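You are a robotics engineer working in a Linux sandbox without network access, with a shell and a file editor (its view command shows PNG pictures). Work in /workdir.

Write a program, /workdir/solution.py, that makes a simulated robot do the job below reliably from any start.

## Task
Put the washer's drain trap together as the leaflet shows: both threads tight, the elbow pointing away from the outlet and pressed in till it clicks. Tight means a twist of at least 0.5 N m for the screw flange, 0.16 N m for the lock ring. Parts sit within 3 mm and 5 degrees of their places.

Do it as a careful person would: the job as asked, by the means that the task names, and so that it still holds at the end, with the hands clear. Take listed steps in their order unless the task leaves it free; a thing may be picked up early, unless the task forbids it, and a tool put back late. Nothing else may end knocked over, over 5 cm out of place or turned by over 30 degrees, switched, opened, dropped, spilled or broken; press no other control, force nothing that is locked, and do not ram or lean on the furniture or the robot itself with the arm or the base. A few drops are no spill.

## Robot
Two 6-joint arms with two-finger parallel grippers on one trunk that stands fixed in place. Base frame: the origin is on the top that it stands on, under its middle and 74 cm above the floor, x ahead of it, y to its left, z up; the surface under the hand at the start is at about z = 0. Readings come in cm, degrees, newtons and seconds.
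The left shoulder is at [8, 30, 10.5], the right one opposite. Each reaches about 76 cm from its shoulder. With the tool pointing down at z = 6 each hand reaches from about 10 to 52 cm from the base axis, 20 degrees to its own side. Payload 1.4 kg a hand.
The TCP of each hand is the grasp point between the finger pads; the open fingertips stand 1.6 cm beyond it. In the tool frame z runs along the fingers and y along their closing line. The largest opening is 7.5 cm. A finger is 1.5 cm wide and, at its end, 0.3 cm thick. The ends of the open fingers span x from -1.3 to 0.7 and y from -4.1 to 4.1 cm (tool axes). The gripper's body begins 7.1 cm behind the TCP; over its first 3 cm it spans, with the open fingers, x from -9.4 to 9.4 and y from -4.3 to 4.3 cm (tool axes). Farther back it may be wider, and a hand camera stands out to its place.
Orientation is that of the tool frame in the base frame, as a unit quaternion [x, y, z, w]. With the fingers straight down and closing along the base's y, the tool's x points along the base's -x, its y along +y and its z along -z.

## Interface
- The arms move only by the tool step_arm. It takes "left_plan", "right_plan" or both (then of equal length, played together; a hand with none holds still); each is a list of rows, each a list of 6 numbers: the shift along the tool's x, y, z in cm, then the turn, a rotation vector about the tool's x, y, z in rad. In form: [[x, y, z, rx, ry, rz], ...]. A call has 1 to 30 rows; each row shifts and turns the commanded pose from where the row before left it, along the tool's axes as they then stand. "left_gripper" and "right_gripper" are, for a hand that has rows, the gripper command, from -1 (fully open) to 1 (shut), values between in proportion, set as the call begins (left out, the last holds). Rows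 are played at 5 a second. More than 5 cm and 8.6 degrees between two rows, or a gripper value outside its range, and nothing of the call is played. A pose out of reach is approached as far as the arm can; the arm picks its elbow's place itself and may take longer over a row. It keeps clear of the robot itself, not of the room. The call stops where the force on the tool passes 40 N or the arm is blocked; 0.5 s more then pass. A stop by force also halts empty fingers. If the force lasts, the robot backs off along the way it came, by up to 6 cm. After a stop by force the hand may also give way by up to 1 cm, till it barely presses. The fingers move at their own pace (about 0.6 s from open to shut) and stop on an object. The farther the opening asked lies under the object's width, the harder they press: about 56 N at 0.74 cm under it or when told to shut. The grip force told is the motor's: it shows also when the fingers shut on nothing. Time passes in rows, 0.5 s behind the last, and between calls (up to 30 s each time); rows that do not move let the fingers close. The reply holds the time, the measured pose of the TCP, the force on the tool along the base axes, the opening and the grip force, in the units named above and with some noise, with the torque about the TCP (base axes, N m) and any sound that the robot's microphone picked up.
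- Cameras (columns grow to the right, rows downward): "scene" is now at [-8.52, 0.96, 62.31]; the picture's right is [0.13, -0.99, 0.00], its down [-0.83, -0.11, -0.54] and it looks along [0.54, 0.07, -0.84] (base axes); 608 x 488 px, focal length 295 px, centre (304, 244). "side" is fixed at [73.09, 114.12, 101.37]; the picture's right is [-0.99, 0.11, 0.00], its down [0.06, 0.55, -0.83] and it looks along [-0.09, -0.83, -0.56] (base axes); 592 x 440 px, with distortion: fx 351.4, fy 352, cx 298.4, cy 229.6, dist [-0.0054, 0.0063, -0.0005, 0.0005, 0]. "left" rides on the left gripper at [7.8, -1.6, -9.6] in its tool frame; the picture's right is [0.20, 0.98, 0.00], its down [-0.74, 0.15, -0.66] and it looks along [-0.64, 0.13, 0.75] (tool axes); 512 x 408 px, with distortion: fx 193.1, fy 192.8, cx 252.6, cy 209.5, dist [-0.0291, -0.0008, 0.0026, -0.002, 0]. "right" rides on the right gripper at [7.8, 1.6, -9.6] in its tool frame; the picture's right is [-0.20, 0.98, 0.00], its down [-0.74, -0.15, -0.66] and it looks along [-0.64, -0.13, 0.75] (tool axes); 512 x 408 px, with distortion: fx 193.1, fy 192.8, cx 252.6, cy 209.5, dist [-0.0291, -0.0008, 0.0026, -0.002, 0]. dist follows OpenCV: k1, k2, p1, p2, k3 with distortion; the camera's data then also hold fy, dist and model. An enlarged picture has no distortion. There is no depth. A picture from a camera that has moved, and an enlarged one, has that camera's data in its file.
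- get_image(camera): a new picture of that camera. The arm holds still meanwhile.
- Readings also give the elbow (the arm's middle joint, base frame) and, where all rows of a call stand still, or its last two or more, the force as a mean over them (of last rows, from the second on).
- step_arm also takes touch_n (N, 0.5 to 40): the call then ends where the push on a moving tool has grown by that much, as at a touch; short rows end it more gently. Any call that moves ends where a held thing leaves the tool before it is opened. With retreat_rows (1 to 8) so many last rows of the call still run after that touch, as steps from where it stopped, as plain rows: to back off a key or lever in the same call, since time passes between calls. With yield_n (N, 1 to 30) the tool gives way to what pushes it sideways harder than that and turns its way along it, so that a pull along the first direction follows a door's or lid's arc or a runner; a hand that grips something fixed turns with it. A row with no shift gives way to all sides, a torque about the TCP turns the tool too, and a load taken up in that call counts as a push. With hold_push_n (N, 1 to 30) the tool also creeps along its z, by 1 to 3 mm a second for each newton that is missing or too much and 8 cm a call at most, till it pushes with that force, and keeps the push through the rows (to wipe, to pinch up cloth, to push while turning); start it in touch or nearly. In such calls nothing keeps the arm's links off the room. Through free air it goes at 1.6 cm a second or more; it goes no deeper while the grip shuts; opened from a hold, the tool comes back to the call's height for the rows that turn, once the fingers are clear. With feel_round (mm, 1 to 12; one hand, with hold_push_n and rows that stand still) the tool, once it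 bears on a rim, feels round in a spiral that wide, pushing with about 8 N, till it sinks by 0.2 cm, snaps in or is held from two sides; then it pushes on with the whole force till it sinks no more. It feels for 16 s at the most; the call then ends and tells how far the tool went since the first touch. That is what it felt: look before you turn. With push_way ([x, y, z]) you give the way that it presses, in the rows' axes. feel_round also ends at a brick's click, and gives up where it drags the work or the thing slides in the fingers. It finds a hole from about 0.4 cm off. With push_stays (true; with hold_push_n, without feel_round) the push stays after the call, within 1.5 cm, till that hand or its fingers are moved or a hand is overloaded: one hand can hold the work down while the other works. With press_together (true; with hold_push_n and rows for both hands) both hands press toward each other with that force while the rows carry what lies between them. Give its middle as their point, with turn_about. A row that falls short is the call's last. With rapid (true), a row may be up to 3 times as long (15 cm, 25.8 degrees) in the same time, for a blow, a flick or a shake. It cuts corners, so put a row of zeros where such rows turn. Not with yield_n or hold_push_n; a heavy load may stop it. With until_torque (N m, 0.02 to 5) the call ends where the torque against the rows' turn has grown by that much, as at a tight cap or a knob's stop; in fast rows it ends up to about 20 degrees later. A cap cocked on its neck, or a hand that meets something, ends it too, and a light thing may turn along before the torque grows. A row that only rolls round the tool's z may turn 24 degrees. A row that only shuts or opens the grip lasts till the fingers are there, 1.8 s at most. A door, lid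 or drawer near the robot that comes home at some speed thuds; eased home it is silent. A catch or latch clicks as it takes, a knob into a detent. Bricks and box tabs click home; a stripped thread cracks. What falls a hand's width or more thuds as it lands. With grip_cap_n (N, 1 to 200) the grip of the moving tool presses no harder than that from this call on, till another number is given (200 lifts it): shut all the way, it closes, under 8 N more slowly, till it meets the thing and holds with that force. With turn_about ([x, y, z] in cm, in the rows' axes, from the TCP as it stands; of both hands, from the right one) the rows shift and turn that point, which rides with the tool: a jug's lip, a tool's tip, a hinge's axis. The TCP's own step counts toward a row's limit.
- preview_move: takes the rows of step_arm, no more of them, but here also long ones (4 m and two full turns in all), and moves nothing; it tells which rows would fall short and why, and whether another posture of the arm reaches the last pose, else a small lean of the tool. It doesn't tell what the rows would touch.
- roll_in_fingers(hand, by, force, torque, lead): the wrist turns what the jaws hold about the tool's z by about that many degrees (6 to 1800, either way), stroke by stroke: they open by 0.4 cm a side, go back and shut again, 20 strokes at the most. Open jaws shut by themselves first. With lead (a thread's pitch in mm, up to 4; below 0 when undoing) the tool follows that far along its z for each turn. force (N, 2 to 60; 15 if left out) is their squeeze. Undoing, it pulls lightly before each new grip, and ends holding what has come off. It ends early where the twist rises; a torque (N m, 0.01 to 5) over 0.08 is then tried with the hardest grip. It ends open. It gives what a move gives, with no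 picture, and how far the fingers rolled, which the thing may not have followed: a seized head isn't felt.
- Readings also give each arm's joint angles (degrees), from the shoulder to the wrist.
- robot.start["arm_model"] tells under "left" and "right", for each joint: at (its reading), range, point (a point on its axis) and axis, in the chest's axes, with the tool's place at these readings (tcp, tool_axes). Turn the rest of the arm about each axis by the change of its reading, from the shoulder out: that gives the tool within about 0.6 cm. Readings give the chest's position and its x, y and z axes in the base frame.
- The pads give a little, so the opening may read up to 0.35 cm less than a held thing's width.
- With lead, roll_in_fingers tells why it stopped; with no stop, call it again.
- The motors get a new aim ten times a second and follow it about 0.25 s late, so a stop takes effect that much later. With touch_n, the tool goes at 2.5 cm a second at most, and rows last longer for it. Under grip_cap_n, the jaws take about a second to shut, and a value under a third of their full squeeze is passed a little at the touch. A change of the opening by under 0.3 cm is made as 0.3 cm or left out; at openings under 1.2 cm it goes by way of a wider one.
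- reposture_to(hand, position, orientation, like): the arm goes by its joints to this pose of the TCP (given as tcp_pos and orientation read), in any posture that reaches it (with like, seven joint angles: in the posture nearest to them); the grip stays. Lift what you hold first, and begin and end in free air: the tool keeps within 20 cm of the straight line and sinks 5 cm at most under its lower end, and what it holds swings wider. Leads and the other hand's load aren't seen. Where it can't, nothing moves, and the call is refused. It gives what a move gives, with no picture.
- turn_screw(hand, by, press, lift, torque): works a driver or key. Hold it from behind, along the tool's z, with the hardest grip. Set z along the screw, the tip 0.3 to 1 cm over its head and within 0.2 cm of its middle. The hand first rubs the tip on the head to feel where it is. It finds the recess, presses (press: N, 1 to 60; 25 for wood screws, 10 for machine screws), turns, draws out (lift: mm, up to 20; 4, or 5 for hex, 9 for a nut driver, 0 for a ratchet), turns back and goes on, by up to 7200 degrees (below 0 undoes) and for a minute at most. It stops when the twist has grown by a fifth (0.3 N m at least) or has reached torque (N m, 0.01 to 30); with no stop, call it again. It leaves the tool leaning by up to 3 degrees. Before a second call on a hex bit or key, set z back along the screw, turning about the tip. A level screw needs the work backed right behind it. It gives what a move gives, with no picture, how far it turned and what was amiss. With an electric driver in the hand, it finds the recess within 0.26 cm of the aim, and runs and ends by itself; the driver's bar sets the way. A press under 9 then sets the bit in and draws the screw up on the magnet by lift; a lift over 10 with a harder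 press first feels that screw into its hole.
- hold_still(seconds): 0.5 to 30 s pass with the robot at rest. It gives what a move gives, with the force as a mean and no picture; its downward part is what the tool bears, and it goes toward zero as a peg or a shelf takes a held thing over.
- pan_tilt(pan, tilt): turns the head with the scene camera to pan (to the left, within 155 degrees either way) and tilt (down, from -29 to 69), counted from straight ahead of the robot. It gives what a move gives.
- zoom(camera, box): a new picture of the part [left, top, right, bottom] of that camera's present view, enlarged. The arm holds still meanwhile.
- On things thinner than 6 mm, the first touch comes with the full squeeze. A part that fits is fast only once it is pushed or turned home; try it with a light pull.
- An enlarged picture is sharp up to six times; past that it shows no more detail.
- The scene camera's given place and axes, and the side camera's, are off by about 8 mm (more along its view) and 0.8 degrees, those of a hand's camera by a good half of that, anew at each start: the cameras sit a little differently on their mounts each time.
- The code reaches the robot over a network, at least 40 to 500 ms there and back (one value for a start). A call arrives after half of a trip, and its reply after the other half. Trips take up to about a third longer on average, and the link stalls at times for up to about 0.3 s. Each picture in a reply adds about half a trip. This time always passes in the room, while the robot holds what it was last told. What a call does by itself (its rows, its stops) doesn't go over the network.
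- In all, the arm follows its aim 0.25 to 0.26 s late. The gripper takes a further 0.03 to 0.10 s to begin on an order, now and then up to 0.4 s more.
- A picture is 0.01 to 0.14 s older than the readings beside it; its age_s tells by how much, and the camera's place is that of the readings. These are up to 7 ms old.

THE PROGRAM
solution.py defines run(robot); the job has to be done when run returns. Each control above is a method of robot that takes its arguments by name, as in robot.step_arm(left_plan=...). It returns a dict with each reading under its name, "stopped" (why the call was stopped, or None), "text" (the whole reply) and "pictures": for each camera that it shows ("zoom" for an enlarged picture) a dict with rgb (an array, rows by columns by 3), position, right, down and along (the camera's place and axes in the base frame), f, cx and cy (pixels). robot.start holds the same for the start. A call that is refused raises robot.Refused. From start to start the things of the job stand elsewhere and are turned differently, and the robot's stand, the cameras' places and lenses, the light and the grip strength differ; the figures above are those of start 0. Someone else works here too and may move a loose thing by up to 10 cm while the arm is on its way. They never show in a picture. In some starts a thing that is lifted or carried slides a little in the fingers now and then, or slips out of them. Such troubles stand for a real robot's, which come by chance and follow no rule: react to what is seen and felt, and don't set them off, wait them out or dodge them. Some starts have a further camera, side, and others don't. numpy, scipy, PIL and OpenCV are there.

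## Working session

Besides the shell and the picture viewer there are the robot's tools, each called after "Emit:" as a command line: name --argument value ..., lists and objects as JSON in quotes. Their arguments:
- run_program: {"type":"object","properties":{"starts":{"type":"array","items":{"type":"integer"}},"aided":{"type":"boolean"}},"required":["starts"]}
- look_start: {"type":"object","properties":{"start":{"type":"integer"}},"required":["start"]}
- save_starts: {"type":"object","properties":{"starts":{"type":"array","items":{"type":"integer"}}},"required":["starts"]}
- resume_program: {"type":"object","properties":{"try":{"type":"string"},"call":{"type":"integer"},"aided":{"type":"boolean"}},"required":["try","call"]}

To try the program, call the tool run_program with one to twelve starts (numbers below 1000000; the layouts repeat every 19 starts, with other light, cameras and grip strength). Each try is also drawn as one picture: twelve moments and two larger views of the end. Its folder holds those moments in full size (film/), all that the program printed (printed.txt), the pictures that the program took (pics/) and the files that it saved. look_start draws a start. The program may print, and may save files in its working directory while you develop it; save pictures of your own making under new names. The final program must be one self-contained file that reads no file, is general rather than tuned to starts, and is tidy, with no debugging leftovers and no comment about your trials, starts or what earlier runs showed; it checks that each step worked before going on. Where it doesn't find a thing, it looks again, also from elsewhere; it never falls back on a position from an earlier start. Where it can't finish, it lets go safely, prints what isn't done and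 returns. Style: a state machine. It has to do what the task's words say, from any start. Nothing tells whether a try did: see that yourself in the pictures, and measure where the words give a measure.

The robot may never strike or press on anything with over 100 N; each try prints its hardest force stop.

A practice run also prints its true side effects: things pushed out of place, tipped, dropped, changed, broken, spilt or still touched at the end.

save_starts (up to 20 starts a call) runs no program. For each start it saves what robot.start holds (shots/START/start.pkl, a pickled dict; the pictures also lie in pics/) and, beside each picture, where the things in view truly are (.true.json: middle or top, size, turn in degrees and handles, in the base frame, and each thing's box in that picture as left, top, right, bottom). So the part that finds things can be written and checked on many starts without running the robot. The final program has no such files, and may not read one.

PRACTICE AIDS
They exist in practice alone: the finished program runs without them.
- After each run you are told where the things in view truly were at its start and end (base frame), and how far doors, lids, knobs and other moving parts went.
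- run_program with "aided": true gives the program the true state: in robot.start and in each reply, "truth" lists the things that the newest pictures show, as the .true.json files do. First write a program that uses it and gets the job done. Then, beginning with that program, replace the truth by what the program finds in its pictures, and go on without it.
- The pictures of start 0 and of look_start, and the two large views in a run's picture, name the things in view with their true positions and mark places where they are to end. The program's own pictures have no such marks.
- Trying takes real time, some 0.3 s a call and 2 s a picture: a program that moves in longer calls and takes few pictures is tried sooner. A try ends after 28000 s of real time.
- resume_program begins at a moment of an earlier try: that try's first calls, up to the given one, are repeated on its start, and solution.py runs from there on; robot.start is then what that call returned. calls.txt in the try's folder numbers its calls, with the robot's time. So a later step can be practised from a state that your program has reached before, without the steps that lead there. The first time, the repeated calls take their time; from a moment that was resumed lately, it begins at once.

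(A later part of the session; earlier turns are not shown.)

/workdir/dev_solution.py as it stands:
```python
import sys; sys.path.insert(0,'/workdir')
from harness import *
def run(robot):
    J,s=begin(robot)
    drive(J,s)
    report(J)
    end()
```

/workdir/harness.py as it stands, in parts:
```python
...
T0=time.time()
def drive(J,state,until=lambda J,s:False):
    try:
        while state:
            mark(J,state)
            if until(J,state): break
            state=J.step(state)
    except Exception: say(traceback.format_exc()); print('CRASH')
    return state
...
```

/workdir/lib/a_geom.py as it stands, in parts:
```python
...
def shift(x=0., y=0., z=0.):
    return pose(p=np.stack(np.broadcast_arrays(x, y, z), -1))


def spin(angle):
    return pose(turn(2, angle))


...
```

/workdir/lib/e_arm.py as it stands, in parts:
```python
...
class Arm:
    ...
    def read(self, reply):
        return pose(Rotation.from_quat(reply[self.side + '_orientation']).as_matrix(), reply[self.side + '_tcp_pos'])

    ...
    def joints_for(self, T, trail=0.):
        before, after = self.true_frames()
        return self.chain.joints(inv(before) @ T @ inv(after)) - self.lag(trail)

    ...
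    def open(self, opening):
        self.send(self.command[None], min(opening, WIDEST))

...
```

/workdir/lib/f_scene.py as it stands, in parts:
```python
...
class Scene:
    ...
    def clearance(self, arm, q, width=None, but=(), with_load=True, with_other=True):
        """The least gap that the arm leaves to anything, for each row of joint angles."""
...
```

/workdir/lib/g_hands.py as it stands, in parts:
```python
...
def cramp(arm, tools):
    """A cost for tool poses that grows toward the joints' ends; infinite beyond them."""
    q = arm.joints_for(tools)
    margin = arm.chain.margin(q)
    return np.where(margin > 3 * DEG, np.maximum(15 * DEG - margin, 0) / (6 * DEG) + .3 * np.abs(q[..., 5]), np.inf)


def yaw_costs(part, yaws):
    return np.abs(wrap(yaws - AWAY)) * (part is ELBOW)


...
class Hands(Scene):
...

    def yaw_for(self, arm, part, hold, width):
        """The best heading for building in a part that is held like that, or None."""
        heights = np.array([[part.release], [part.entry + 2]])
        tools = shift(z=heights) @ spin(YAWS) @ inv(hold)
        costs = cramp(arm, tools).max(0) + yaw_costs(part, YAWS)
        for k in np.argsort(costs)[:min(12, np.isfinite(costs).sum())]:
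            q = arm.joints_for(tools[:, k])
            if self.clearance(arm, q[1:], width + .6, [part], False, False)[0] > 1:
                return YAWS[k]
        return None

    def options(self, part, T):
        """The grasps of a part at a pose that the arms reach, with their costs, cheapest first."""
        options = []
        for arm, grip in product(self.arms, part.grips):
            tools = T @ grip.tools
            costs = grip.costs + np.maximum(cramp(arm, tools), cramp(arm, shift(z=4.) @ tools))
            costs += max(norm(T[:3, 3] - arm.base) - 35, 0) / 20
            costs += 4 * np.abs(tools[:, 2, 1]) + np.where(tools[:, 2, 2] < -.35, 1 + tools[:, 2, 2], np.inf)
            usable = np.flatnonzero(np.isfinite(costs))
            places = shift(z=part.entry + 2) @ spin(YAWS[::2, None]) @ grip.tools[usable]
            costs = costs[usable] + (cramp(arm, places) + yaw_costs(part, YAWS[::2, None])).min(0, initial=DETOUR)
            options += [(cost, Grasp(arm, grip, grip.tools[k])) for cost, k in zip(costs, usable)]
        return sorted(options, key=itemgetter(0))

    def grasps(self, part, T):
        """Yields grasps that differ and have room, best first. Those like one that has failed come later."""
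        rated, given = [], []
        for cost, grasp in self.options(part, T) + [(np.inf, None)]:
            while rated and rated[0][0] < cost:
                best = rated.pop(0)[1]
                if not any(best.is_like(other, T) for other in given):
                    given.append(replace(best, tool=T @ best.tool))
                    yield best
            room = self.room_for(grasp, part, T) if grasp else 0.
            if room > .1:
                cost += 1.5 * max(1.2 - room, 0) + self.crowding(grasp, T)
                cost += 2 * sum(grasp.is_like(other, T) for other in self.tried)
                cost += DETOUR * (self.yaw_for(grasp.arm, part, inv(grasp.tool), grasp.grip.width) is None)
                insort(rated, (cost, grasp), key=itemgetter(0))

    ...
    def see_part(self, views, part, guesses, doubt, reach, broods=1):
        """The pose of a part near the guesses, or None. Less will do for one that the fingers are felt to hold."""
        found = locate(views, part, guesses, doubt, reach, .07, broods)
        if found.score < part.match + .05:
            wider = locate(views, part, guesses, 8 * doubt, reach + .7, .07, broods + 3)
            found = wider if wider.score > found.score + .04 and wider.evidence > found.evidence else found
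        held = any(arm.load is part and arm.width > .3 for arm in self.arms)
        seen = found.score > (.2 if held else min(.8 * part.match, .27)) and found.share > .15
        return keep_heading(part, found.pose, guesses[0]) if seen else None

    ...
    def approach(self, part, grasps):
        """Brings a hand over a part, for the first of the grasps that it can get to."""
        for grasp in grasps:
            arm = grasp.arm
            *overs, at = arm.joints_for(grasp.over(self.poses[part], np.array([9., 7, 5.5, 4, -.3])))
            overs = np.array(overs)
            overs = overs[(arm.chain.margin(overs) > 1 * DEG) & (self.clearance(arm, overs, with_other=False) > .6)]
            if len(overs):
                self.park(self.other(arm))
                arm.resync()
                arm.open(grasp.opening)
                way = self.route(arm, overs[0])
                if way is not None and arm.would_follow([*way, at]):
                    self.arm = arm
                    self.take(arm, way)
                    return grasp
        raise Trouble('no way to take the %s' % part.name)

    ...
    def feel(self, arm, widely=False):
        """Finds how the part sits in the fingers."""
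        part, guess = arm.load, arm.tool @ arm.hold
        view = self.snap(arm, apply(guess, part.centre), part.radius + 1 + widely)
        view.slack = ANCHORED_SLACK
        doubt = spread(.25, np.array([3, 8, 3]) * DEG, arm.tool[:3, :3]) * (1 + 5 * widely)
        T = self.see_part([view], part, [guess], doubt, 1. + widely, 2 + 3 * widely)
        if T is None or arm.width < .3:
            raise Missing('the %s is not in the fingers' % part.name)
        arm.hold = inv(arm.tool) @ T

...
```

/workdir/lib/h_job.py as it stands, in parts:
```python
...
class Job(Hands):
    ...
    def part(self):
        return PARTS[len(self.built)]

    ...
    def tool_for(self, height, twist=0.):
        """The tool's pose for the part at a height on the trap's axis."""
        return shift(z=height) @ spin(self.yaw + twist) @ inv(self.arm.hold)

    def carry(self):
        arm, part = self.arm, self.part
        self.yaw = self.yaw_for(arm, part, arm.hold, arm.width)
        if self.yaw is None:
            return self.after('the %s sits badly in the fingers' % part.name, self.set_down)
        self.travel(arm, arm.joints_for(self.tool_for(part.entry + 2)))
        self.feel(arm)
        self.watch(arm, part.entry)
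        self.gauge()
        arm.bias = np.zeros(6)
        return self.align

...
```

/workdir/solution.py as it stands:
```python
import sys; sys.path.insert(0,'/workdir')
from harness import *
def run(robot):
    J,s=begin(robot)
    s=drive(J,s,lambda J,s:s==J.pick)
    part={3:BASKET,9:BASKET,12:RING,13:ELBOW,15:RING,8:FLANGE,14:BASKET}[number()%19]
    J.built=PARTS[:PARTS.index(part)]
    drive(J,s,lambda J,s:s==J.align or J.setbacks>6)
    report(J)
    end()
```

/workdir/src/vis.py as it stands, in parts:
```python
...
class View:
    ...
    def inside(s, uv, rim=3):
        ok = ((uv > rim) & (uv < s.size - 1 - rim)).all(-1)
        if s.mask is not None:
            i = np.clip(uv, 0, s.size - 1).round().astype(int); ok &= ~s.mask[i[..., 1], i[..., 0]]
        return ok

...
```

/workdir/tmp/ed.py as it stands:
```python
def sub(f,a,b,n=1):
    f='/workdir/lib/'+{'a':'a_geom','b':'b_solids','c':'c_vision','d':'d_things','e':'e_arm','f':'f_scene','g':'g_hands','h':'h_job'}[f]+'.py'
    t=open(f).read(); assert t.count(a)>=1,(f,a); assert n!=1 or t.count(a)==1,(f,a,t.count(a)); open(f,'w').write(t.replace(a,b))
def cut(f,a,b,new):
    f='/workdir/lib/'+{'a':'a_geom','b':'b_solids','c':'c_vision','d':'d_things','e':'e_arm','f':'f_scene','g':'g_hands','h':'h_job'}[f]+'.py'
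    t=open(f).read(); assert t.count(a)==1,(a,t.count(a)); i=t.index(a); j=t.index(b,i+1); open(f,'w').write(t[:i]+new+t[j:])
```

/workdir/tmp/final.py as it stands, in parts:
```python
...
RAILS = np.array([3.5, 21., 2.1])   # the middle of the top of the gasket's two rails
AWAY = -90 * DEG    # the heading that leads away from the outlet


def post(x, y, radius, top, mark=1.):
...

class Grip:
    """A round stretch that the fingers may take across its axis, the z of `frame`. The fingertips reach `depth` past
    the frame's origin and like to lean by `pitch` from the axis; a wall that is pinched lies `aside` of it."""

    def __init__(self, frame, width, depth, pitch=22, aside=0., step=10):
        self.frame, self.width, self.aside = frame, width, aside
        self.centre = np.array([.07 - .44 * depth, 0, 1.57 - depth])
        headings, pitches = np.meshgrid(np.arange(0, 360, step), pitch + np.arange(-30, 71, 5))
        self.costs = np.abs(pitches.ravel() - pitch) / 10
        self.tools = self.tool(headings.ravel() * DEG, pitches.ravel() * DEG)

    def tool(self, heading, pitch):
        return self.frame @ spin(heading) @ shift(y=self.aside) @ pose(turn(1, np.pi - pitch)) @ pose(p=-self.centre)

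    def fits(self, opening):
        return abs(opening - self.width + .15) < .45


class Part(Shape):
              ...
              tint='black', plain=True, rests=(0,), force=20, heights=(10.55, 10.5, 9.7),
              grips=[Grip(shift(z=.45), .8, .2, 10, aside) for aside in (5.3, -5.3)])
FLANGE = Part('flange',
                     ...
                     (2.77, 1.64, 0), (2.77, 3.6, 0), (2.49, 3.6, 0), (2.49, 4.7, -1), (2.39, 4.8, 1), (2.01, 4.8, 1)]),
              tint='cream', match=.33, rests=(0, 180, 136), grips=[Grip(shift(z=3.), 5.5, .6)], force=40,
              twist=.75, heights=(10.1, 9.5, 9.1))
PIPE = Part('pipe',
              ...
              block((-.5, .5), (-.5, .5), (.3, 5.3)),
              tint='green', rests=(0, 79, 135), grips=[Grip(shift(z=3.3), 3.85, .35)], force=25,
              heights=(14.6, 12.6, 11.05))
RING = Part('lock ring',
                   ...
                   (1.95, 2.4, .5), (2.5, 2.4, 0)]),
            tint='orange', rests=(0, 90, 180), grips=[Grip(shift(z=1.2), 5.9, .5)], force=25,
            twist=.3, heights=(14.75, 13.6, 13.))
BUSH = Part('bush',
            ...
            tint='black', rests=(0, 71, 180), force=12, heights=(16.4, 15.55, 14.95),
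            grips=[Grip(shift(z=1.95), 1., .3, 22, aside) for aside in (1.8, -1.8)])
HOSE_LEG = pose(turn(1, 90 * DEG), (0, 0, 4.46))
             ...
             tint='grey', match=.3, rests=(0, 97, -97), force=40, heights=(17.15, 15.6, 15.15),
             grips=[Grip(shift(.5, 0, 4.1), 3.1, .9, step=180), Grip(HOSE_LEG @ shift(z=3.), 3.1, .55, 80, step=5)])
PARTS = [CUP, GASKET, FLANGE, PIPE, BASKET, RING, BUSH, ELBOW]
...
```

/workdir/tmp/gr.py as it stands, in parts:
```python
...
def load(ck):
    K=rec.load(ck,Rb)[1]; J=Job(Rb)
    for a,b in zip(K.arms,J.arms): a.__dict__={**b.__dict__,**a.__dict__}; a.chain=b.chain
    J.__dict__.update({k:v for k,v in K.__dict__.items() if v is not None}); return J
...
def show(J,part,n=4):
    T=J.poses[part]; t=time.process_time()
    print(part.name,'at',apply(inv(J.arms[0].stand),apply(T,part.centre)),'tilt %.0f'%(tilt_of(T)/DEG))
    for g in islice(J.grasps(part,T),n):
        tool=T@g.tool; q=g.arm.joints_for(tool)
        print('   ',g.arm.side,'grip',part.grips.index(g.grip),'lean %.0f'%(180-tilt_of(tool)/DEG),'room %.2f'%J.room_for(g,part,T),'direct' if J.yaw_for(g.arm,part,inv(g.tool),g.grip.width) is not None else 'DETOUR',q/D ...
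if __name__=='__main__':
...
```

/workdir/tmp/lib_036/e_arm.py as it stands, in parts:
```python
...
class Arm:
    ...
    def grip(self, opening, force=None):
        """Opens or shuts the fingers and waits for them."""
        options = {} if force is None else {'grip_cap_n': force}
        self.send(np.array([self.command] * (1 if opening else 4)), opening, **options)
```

```bash
cd /workdir/tmp && python - <<'E'
from ed import *
cut('d','class Grip:','        headings, pitches = np.meshgrid','''class Grip:
    """A round stretch that the fingers may take across its axis, the z of `frame`. The fingertips reach `depth` past
    the frame's origin and like to lean by `pitch` from the axis; a wall that is pinched lies `aside` of it. A grip
    that `builds` nothing in only serves to take a part out of a tight spot."""

    def __init__(self, frame, width, depth, pitch=22, aside=0., step=10, cost=0., builds=True):
        self.frame, self.width, self.aside, self.builds = frame, width, aside, builds
        self.centre = np.array([.07 - .44 * depth, 0, 1.57 - depth])
''')
sub('d',"self.costs = np.abs(pitches.ravel() - pitch) / 10","self.costs = cost + np.abs(pitches.ravel() - pitch) / 10")
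sub('d','''        return abs(opening - self.width + .15) < .45

''','''        return opening > EMPTY and abs(opening - self.width + .15) < .45


def wall(height, radius, width, depth, **options):
    """The grips on a round wall, with either finger inside."""
    return [Grip(shift(z=height), width, depth, aside=aside, **options) for aside in (radius, -radius)]

''')
sub('d',"AWAY = -90 * DEG    # the heading that leads away from the outlet\n","AWAY = -90 * DEG    # the heading that leads away from the outlet\nEMPTY = .12         # fingers that open less hold nothing\n")
sub('d',"grips=[Grip(shift(z=.45), .8, .2, 10, aside) for aside in (5.3, -5.3)])","grips=wall(.45, 5.3, .8, .2, pitch=10))")
sub('d','''tint='cream', match=.33, rests=(0, 180, 136), grips=[Grip(shift(z=3.), 5.5, .6)], force=40,
              twist=.75, heights=(10.1, 9.5, 9.1))''','''tint='cream', match=.33, rests=(0, 180, 136), force=40, twist=.75, heights=(10.1, 9.5, 9.1),
              grips=[Grip(shift(z=3.), 5.5, .6), *wall(4.2, 2.25, .5, .5, cost=3)])''')
sub('d','''tint='green', rests=(0, 79, 135), grips=[Grip(shift(z=3.3), 3.85, .35)], force=25,
              heights=(14.6, 12.6, 11.05))''','''tint='green', rests=(0, 79, 135), force=25, heights=(14.6, 12.6, 11.05),
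              grips=[Grip(shift(z=3.3), 3.85, .35), Grip(shift(z=3.3), 3.85, .45, 110, builds=False)])''')
sub('d','''tint='orange', rests=(0, 90, 180), grips=[Grip(shift(z=1.2), 5.9, .5)], force=25,
            twist=.3, heights=(14.75, 13.6, 13.))''','''tint='orange', rests=(0, 90, 180), force=25, twist=.3, heights=(14.75, 13.6, 13.),
            grips=[Grip(shift(z=1.2), 5.9, .5), *wall(3., 2.25, .65, .4, cost=3)])''')
sub('d',"grips=[Grip(shift(z=1.95), 1., .3, 22, aside) for aside in (1.8, -1.8)])","grips=wall(1.95, 1.8, 1., .3))")
sub('d',"Grip(HOSE_LEG @ shift(z=3.), 3.1, .55, 80, step=5)])","Grip(HOSE_LEG @ shift(z=3.), 3.1, .55, 80, step=5),\n                    Grip(shift(z=1.1), 3.2, .55, 90, builds=False)])")
sub('g',"def yaw_for(self, arm, part, hold, width):","def yaw_for(self, grasp, part, hold):")
cut('g',"        heights = np.array([[part.release], [part.entry + 2]])","    def options(",'''        arm, heights = grasp.arm, np.array([[part.release], [part.entry + 2]])
        tools = shift(z=heights) @ spin(YAWS) @ inv(hold)
        costs = cramp(arm, tools).max(0) + yaw_costs(part, YAWS)
        for k in np.argsort(costs)[:min(12, np.isfinite(costs).sum()) * grasp.grip.builds]:
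            gaps = self.clearance(arm, arm.joints_for(tools[:, k]), grasp.grip.width + .3, [part], False, False)
            if (gaps > [-.2, 1]).all():
                return YAWS[k]
        return None

''')
sub('g',"self.yaw_for(grasp.arm, part, inv(grasp.tool), grasp.grip.width)","self.yaw_for(grasp, part, inv(grasp.tool))")
sub('h',"self.yaw_for(arm, part, arm.hold, arm.width)","self.yaw_for(self.grasp, part, arm.hold)")
sub('g','''            costs = costs[usable] + (cramp(arm, places) + yaw_costs(part, YAWS[::2, None])).min(0, initial=DETOUR)
''','''            building = (cramp(arm, places) + yaw_costs(part, YAWS[::2, None])).min(0, initial=DETOUR)
            costs = costs[usable] + building * grip.builds
''')
sub('g',"np.array([9., 7, 5.5, 4, -.3])","np.array([9., 7, 5.5, 4, -1.5])")
sub('g',"arm.width > .3 for arm","arm.width > EMPTY for arm")
sub('g',"arm.width < .3:","arm.width < EMPTY:")
sub('h',"arm.width < .3:","arm.width < EMPTY:",0)
E
sed -i "s/J.yaw_for(g.arm,part,inv(g.tool),g.grip.width)/J.yaw_for(g,part,inv(g.tool))/" gr.py; python gr.py 2>&1 | cut -c1-170
cat > gr4.py <<'E'
from gr import *
for f in sorted(glob.glob('runs/037_start2[01]/ck_*_insert.pkl')):
    J=load(f); a=J.arm; p=J.part
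    print(f[-24:],J.clearance(a,a.joints_for(J.tool_for(np.array([p.release,p.entry+2]))),J.grasp.grip.width+.3,[p],False,False).round(2).tolist())
E
python gr4.py
```

```text
== 22
basket at [16.6 18.6  1.9] tilt 80
    left grip 0 lean 38 room 0.48 direct [-108.3  -15.8  143.3   71.2  -31.7   64.5] m18 [ 0.6 31.8  6.1  1.9 38.3] cpu0.3
    left grip 0 lean 20 room 0.99 direct [-86.1 -21.1 135.5  77.5 -15.1  93.4] m24 [ 1.8 31.   6.   1.3 35.9] cpu0.5
    right grip 0 lean 13 room 1.07 direct [  80.1   41.3   55.4   75.3  -10.6 -101.7] m16 [ 2.9 30.7  7.7  3.8 20.2] cpu0.6
    left grip 0 lean 32 room 0.17 direct [-83.   -0.6 124.2  86.6 -12.9  99.7] m15 [ 3.1 26.3  5.1  2.5 31.4] cpu0.7
== 28
basket at [15.3 22.1  1.9] tilt 81
    right grip 0 lean 30 room 0.21 direct [  82.5   32.3   76.    40.2   -9.2 -101.3] m17 [ 1.3 28.7  7.5  3.6 23.2] cpu0.5
    right grip 1 lean 35 room 0.34 DETOUR [  74.6   48.8   44.4   74.6  -32.1 -114.5] m3 [ 2.4 31.8 10.7  3.9 19.9] cpu0.5
    left grip 0 lean 31 room 0.22 direct [-83.2  -6.8 128.8  86.6 -13.7  95.9] m15 [ 0.7 29.3  7.5  0.2 34.8] cpu0.5
    left grip 1 lean 22 room 0.23 DETOUR [-62.3 -13.  127.1  87.9  -2.3 114.1] m4 [ 0.8 31.5  8.8  0.2 37.9] cpu0.5
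== 31
lock ring at [16.1 24.6  2.9] tilt 15
    right grip 0 lean 37 room 0.97 direct [ 74.6  48.8  45.6  61.3 -29.7 -67.8] m34 [ 2.1 31.4 14.7  3.6 21.5] cpu0.2
    right grip 0 lean 46 room 0.72 direct [ 75.5  36.4  73.3  28.7 -24.2 -46.1] m55 [ 1.3 28.5 13.1  3.8 24. ] cpu0.5
    left grip 1 lean 20 room 1.16 direct [-18.2 -40.8 132.5  86.6  21.7 114.4] m4 [ 1.2 36.  16.6  1.2 42.6] cpu0.8
    right grip 2 lean 51 room 2.40 direct [ 77.5  30.9  80.7  16.9  -9.9 -29.5] m53 [ 2.9 27.5 12.3  4.  24.5] cpu0.9
== 32
elbow at [ 16.1 -19.3   1.5] tilt 98
    right grip 2 lean 13 room 1.12 DETOUR [  71.5  -28.4  137.2   66.7   13.1 -101.9] m16 [30.4  2.7  6.9 37.1  2.9] cpu0.4
    left grip 2 lean 9 room 0.87 DETOUR [-80.8  38.6  61.   69.9  -0.8 103.3] m15 [29.2  3.5  7.1 20.7  6.3] cpu0.5
    right grip 2 lean 20 room 0.43 DETOUR [  70.2   -4.5  122.4   78.3   11.8 -100. ] m18 [26.6  3.6  5.8 32.8  5.3] cpu0.6
    left grip 1 lean 24 room 0.37 direct [-79.   42.6  55.   59.3   8.9  11.4] m42 [24.4  0.8  7.4 21.6  1.3] cpu0.7
== 34
lock ring at [22.9 17.5  2.7] tilt 1
    left grip 0 lean 27 room 0.49 direct [-42.1 -25.5 133.6  52.  -13.2 -27.6] m28 [ 5.2 29.5 11.2  4.5 39.1] cpu0.4
    left grip 0 lean 26 room 0.51 direct [-26.6 -21.2 130.6  57.1  21.5  52. ] m31 [ 5.4 30.3 15.2  4.9 38.4] cpu0.4
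    right grip 0 lean 23 room 0.53 direct [70.2 41.2 56.1 61.6 -4.8 -8. ] m40 [ 5.7 22.6 10.7  7.7 21. ] cpu0.4
    right grip 0 lean 22 room 0.52 direct [71.3 41.1 56.1 61.7  3.1 11.7] m40 [ 5.7 24.8  8.1  9.  21.8] cpu0.4
== 27
flange at [ 20.6 -26.1   3.3] tilt 10
    right grip 0 lean 27 room 1.29 direct [ 26.7 -36.9 133.9  78.3  26.   97.8] m18 [31.3  2.2 12.4 38.2  1.5] cpu0.2
    right grip 0 lean 24 room 1.40 direct [  1.2 -36.5 133.4  78.8 -21.8 -87.8] m19 [38.6  2.1 18.2 45.5  1.6] cpu0.2
    right grip 0 lean 27 room 0.98 direct [  1.7 -42.4 136.3  73.7 -20.8 -65.7] m13 [38.   1.7 18.1 44.5  1.1] cpu0.3
    right grip 0 lean 31 room 1.38 direct [ 24.9 -45.8 138.1  70.7  22.6  63.4] m9 [34.8  1.8 11.5 40.8  1.4] cpu0.4
== 33
basket at [ 7.8 15.   2.7] tilt 1
    left grip 0 lean 22 room 1.85 direct [-91.8 -35.9 132.9  70.4 -18.1 -48.3] m19 [ 1.9 26.4  5.4  2.7 32.4] cpu0.0
    left grip 0 lean 21 room 1.84 direct [-74.1 -32.3 131.2  73.7  18.7  65.8] m23 [ 1.8 26.4  5.   2.5 32. ] cpu0.1
    left grip 0 lean 22 room 1.85 direct [-93.7 -30.8 130.4  75.2 -22.1 -71. ] m24 [ 1.9 27.2  5.   2.5 33.5] cpu0.1
    left grip 0 lean 22 room 1.85 direct [-73.3 -26.9 128.4  79.   20.6  88. ] m23 [ 1.8 27.2  4.8  2.9 32.5] cpu0.1
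0/ck_0101_cup_insert.pkl [0.47, 2.8]
k_0151_gasket_insert.pkl [0.43, 2.48]
k_0202_flange_insert.pkl [1.97, 3.21]
/ck_0339_pipe_insert.pkl [1.01, 4.66]
k_0375_basket_insert.pkl [0.71, 4.4]
0420_lockring_insert.pkl [0.63, 1.74]
/ck_0544_bush_insert.pkl [0.52, 3.37]
/ck_0566_bush_insert.pkl [0.5, 3.35]
/ck_0580_bush_insert.pkl [0.53, 3.38]
ck_0633_elbow_insert.pkl [0.79, 4.05]
ck_0646_elbow_insert.pkl [0.83, 4.09]
ck_0659_elbow_insert.pkl [0.82, 4.03]
ck_0688_elbow_insert.pkl [0.79, 3.94]
ck_0700_elbow_insert.pkl [0.76, 3.9]
ck_0760_elbow_insert.pkl [0.66, 3.05]
ck_0770_elbow_insert.pkl [0.62, 3.13]
ck_0788_elbow_insert.pkl [0.61, 3.1]
ck_0803_elbow_insert.pkl [0.58, 3.09]
ck_0830_elbow_insert.pkl [0.58, 3.05]
ck_0883_elbow_insert.pkl [0.66, 3.46]
ck_0896_elbow_insert.pkl [0.58, 3.41]
ck_0907_elbow_insert.pkl [0.56, 3.4]
1/ck_0119_cup_insert.pkl [0.27, 2.68]
k_0157_gasket_insert.pkl [0.21, 2.26]
k_0248_flange_insert.pkl [1.9, 3.21]
/ck_0399_pipe_insert.pkl [0.6, 4.7]
k_0446_basket_insert.pkl [0.53, 3.73]
k_0457_basket_insert.pkl [0.61, 4.07]
0503_lockring_insert.pkl [0.59, 1.57]
0526_lockring_insert.pkl [0.56, 1.55]
0541_lockring_insert.pkl [0.68, 1.63]
0552_lockring_insert.pkl [0.57, 1.56]
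/ck_0684_bush_insert.pkl [0.82, 3.67]
/ck_0696_bush_insert.pkl [0.92, 3.77]
/ck_0708_bush_insert.pkl [0.84, 3.69]
ck_0770_elbow_insert.pkl [0.7, 3.34]
```

```bash
cd /workdir/tmp && python - <<'E'
from ed import *
cut('d',"        headings, pitches = np.meshgrid","        self.tools =",'''        pitches = pitch + np.arange(-30, 71, 5) if builds else np.arange(-150, 151, 10)
        headings, pitches = np.meshgrid(np.arange(0, 360, step), pitches)
        self.costs = cost + builds * np.abs(pitches.ravel() - pitch) / 10
''')
sub('d',"Grip(shift(z=3.3), 3.85, .45, 110, builds=False)","Grip(shift(z=3.3), 3.85, .45, cost=5, builds=False)")
sub('d',"Grip(shift(z=1.1), 3.2, .55, 90, builds=False)","Grip(shift(z=1.1), 3.2, .55, cost=5, builds=False)")
sub('g',"(gaps > [-.2, 1]).all()","(gaps > [0, 1]).all()")
E
python gr.py 2>&1 | cut -c1-170 | sed -n '7,24p'
```

```text
== 28
basket at [15.3 22.1  1.9] tilt 81
    left grip 1 lean 19 room 1.45 DETOUR [-22.1  -4.1 123.6  78.2   6.5 -26. ] m24 [ 2.5 36.  15.8  3.8 42.8] cpu1.0
    left grip 1 lean 10 room 1.07 DETOUR [-41.  -17.5 128.   76.2  -9.5 -45. ] m26 [ 2.6 34.6 11.2  2.6 40.6] cpu1.1
    right grip 0 lean 30 room 0.21 direct [  82.5   32.3   76.    40.2   -9.2 -101.3] m17 [ 1.3 28.7  7.5  3.6 23.2] cpu1.1
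    left grip 0 lean 31 room 0.22 direct [-83.2  -6.8 128.8  86.6 -13.7  95.9] m15 [ 0.7 29.3  7.5  0.2 34.8] cpu1.1
== 31
lock ring at [16.1 24.6  2.9] tilt 15
    right grip 0 lean 37 room 0.97 direct [ 74.6  48.8  45.6  61.3 -29.7 -67.8] m34 [ 2.1 31.4 14.7  3.6 21.5] cpu0.3
    right grip 0 lean 46 room 0.72 direct [ 75.5  36.4  73.3  28.7 -24.2 -46.1] m55 [ 1.3 28.5 13.1  3.8 24. ] cpu0.5
    left grip 1 lean 20 room 1.16 direct [-18.2 -40.8 132.5  86.6  21.7 114.4] m4 [ 1.2 36.  16.6  1.2 42.6] cpu1.0
    right grip 2 lean 51 room 2.40 direct [ 77.5  30.9  80.7  16.9  -9.9 -29.5] m53 [ 2.9 27.5 12.3  4.  24.5] cpu1.1
== 32
elbow at [ 16.1 -19.3   1.5] tilt 98
    left grip 1 lean 24 room 0.37 direct [-80.8  40.8  58.1  56.3   3.9  11.7] m45 [24.3  0.4  6.8 22.1  1.1] cpu1.3
    right grip 2 lean 8 room 1.10 DETOUR [ 40.1 -18.2 127.5  64.4   5.3  46.8] m34 [31.7  5.3  9.4 37.9  6.2] cpu1.4
    right grip 2 lean 38 room 0.83 DETOUR [ 69.8 -30.6 138.   61.7  36.8  73.8] m23 [31.1  2.7  5.6 37.9  4.1] cpu1.5
    right grip 2 lean 23 room 0.45 DETOUR [ 25.2   8.5 112.8  77.1 -12.4  29.4] m25 [32.2  5.9 15.1 39.7  7.4] cpu1.5
```

```bash
cd /workdir && python - <<'E'
t=open('harness.py').read()
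t=t.replace("            if until(J,state): break\n","            if until(J,state) or time.time()-T0>4200: break\n")
open('harness.py','w').write(t)
E
cp dev_solution.py solution.py; rm -rf tmp/lib_040; cp -r lib tmp/lib_040; du -sh runs; df -h /workdir | tail -1
```

```text
7.9G	runs
/dev/vda        252G   12G   70G  15% /
```

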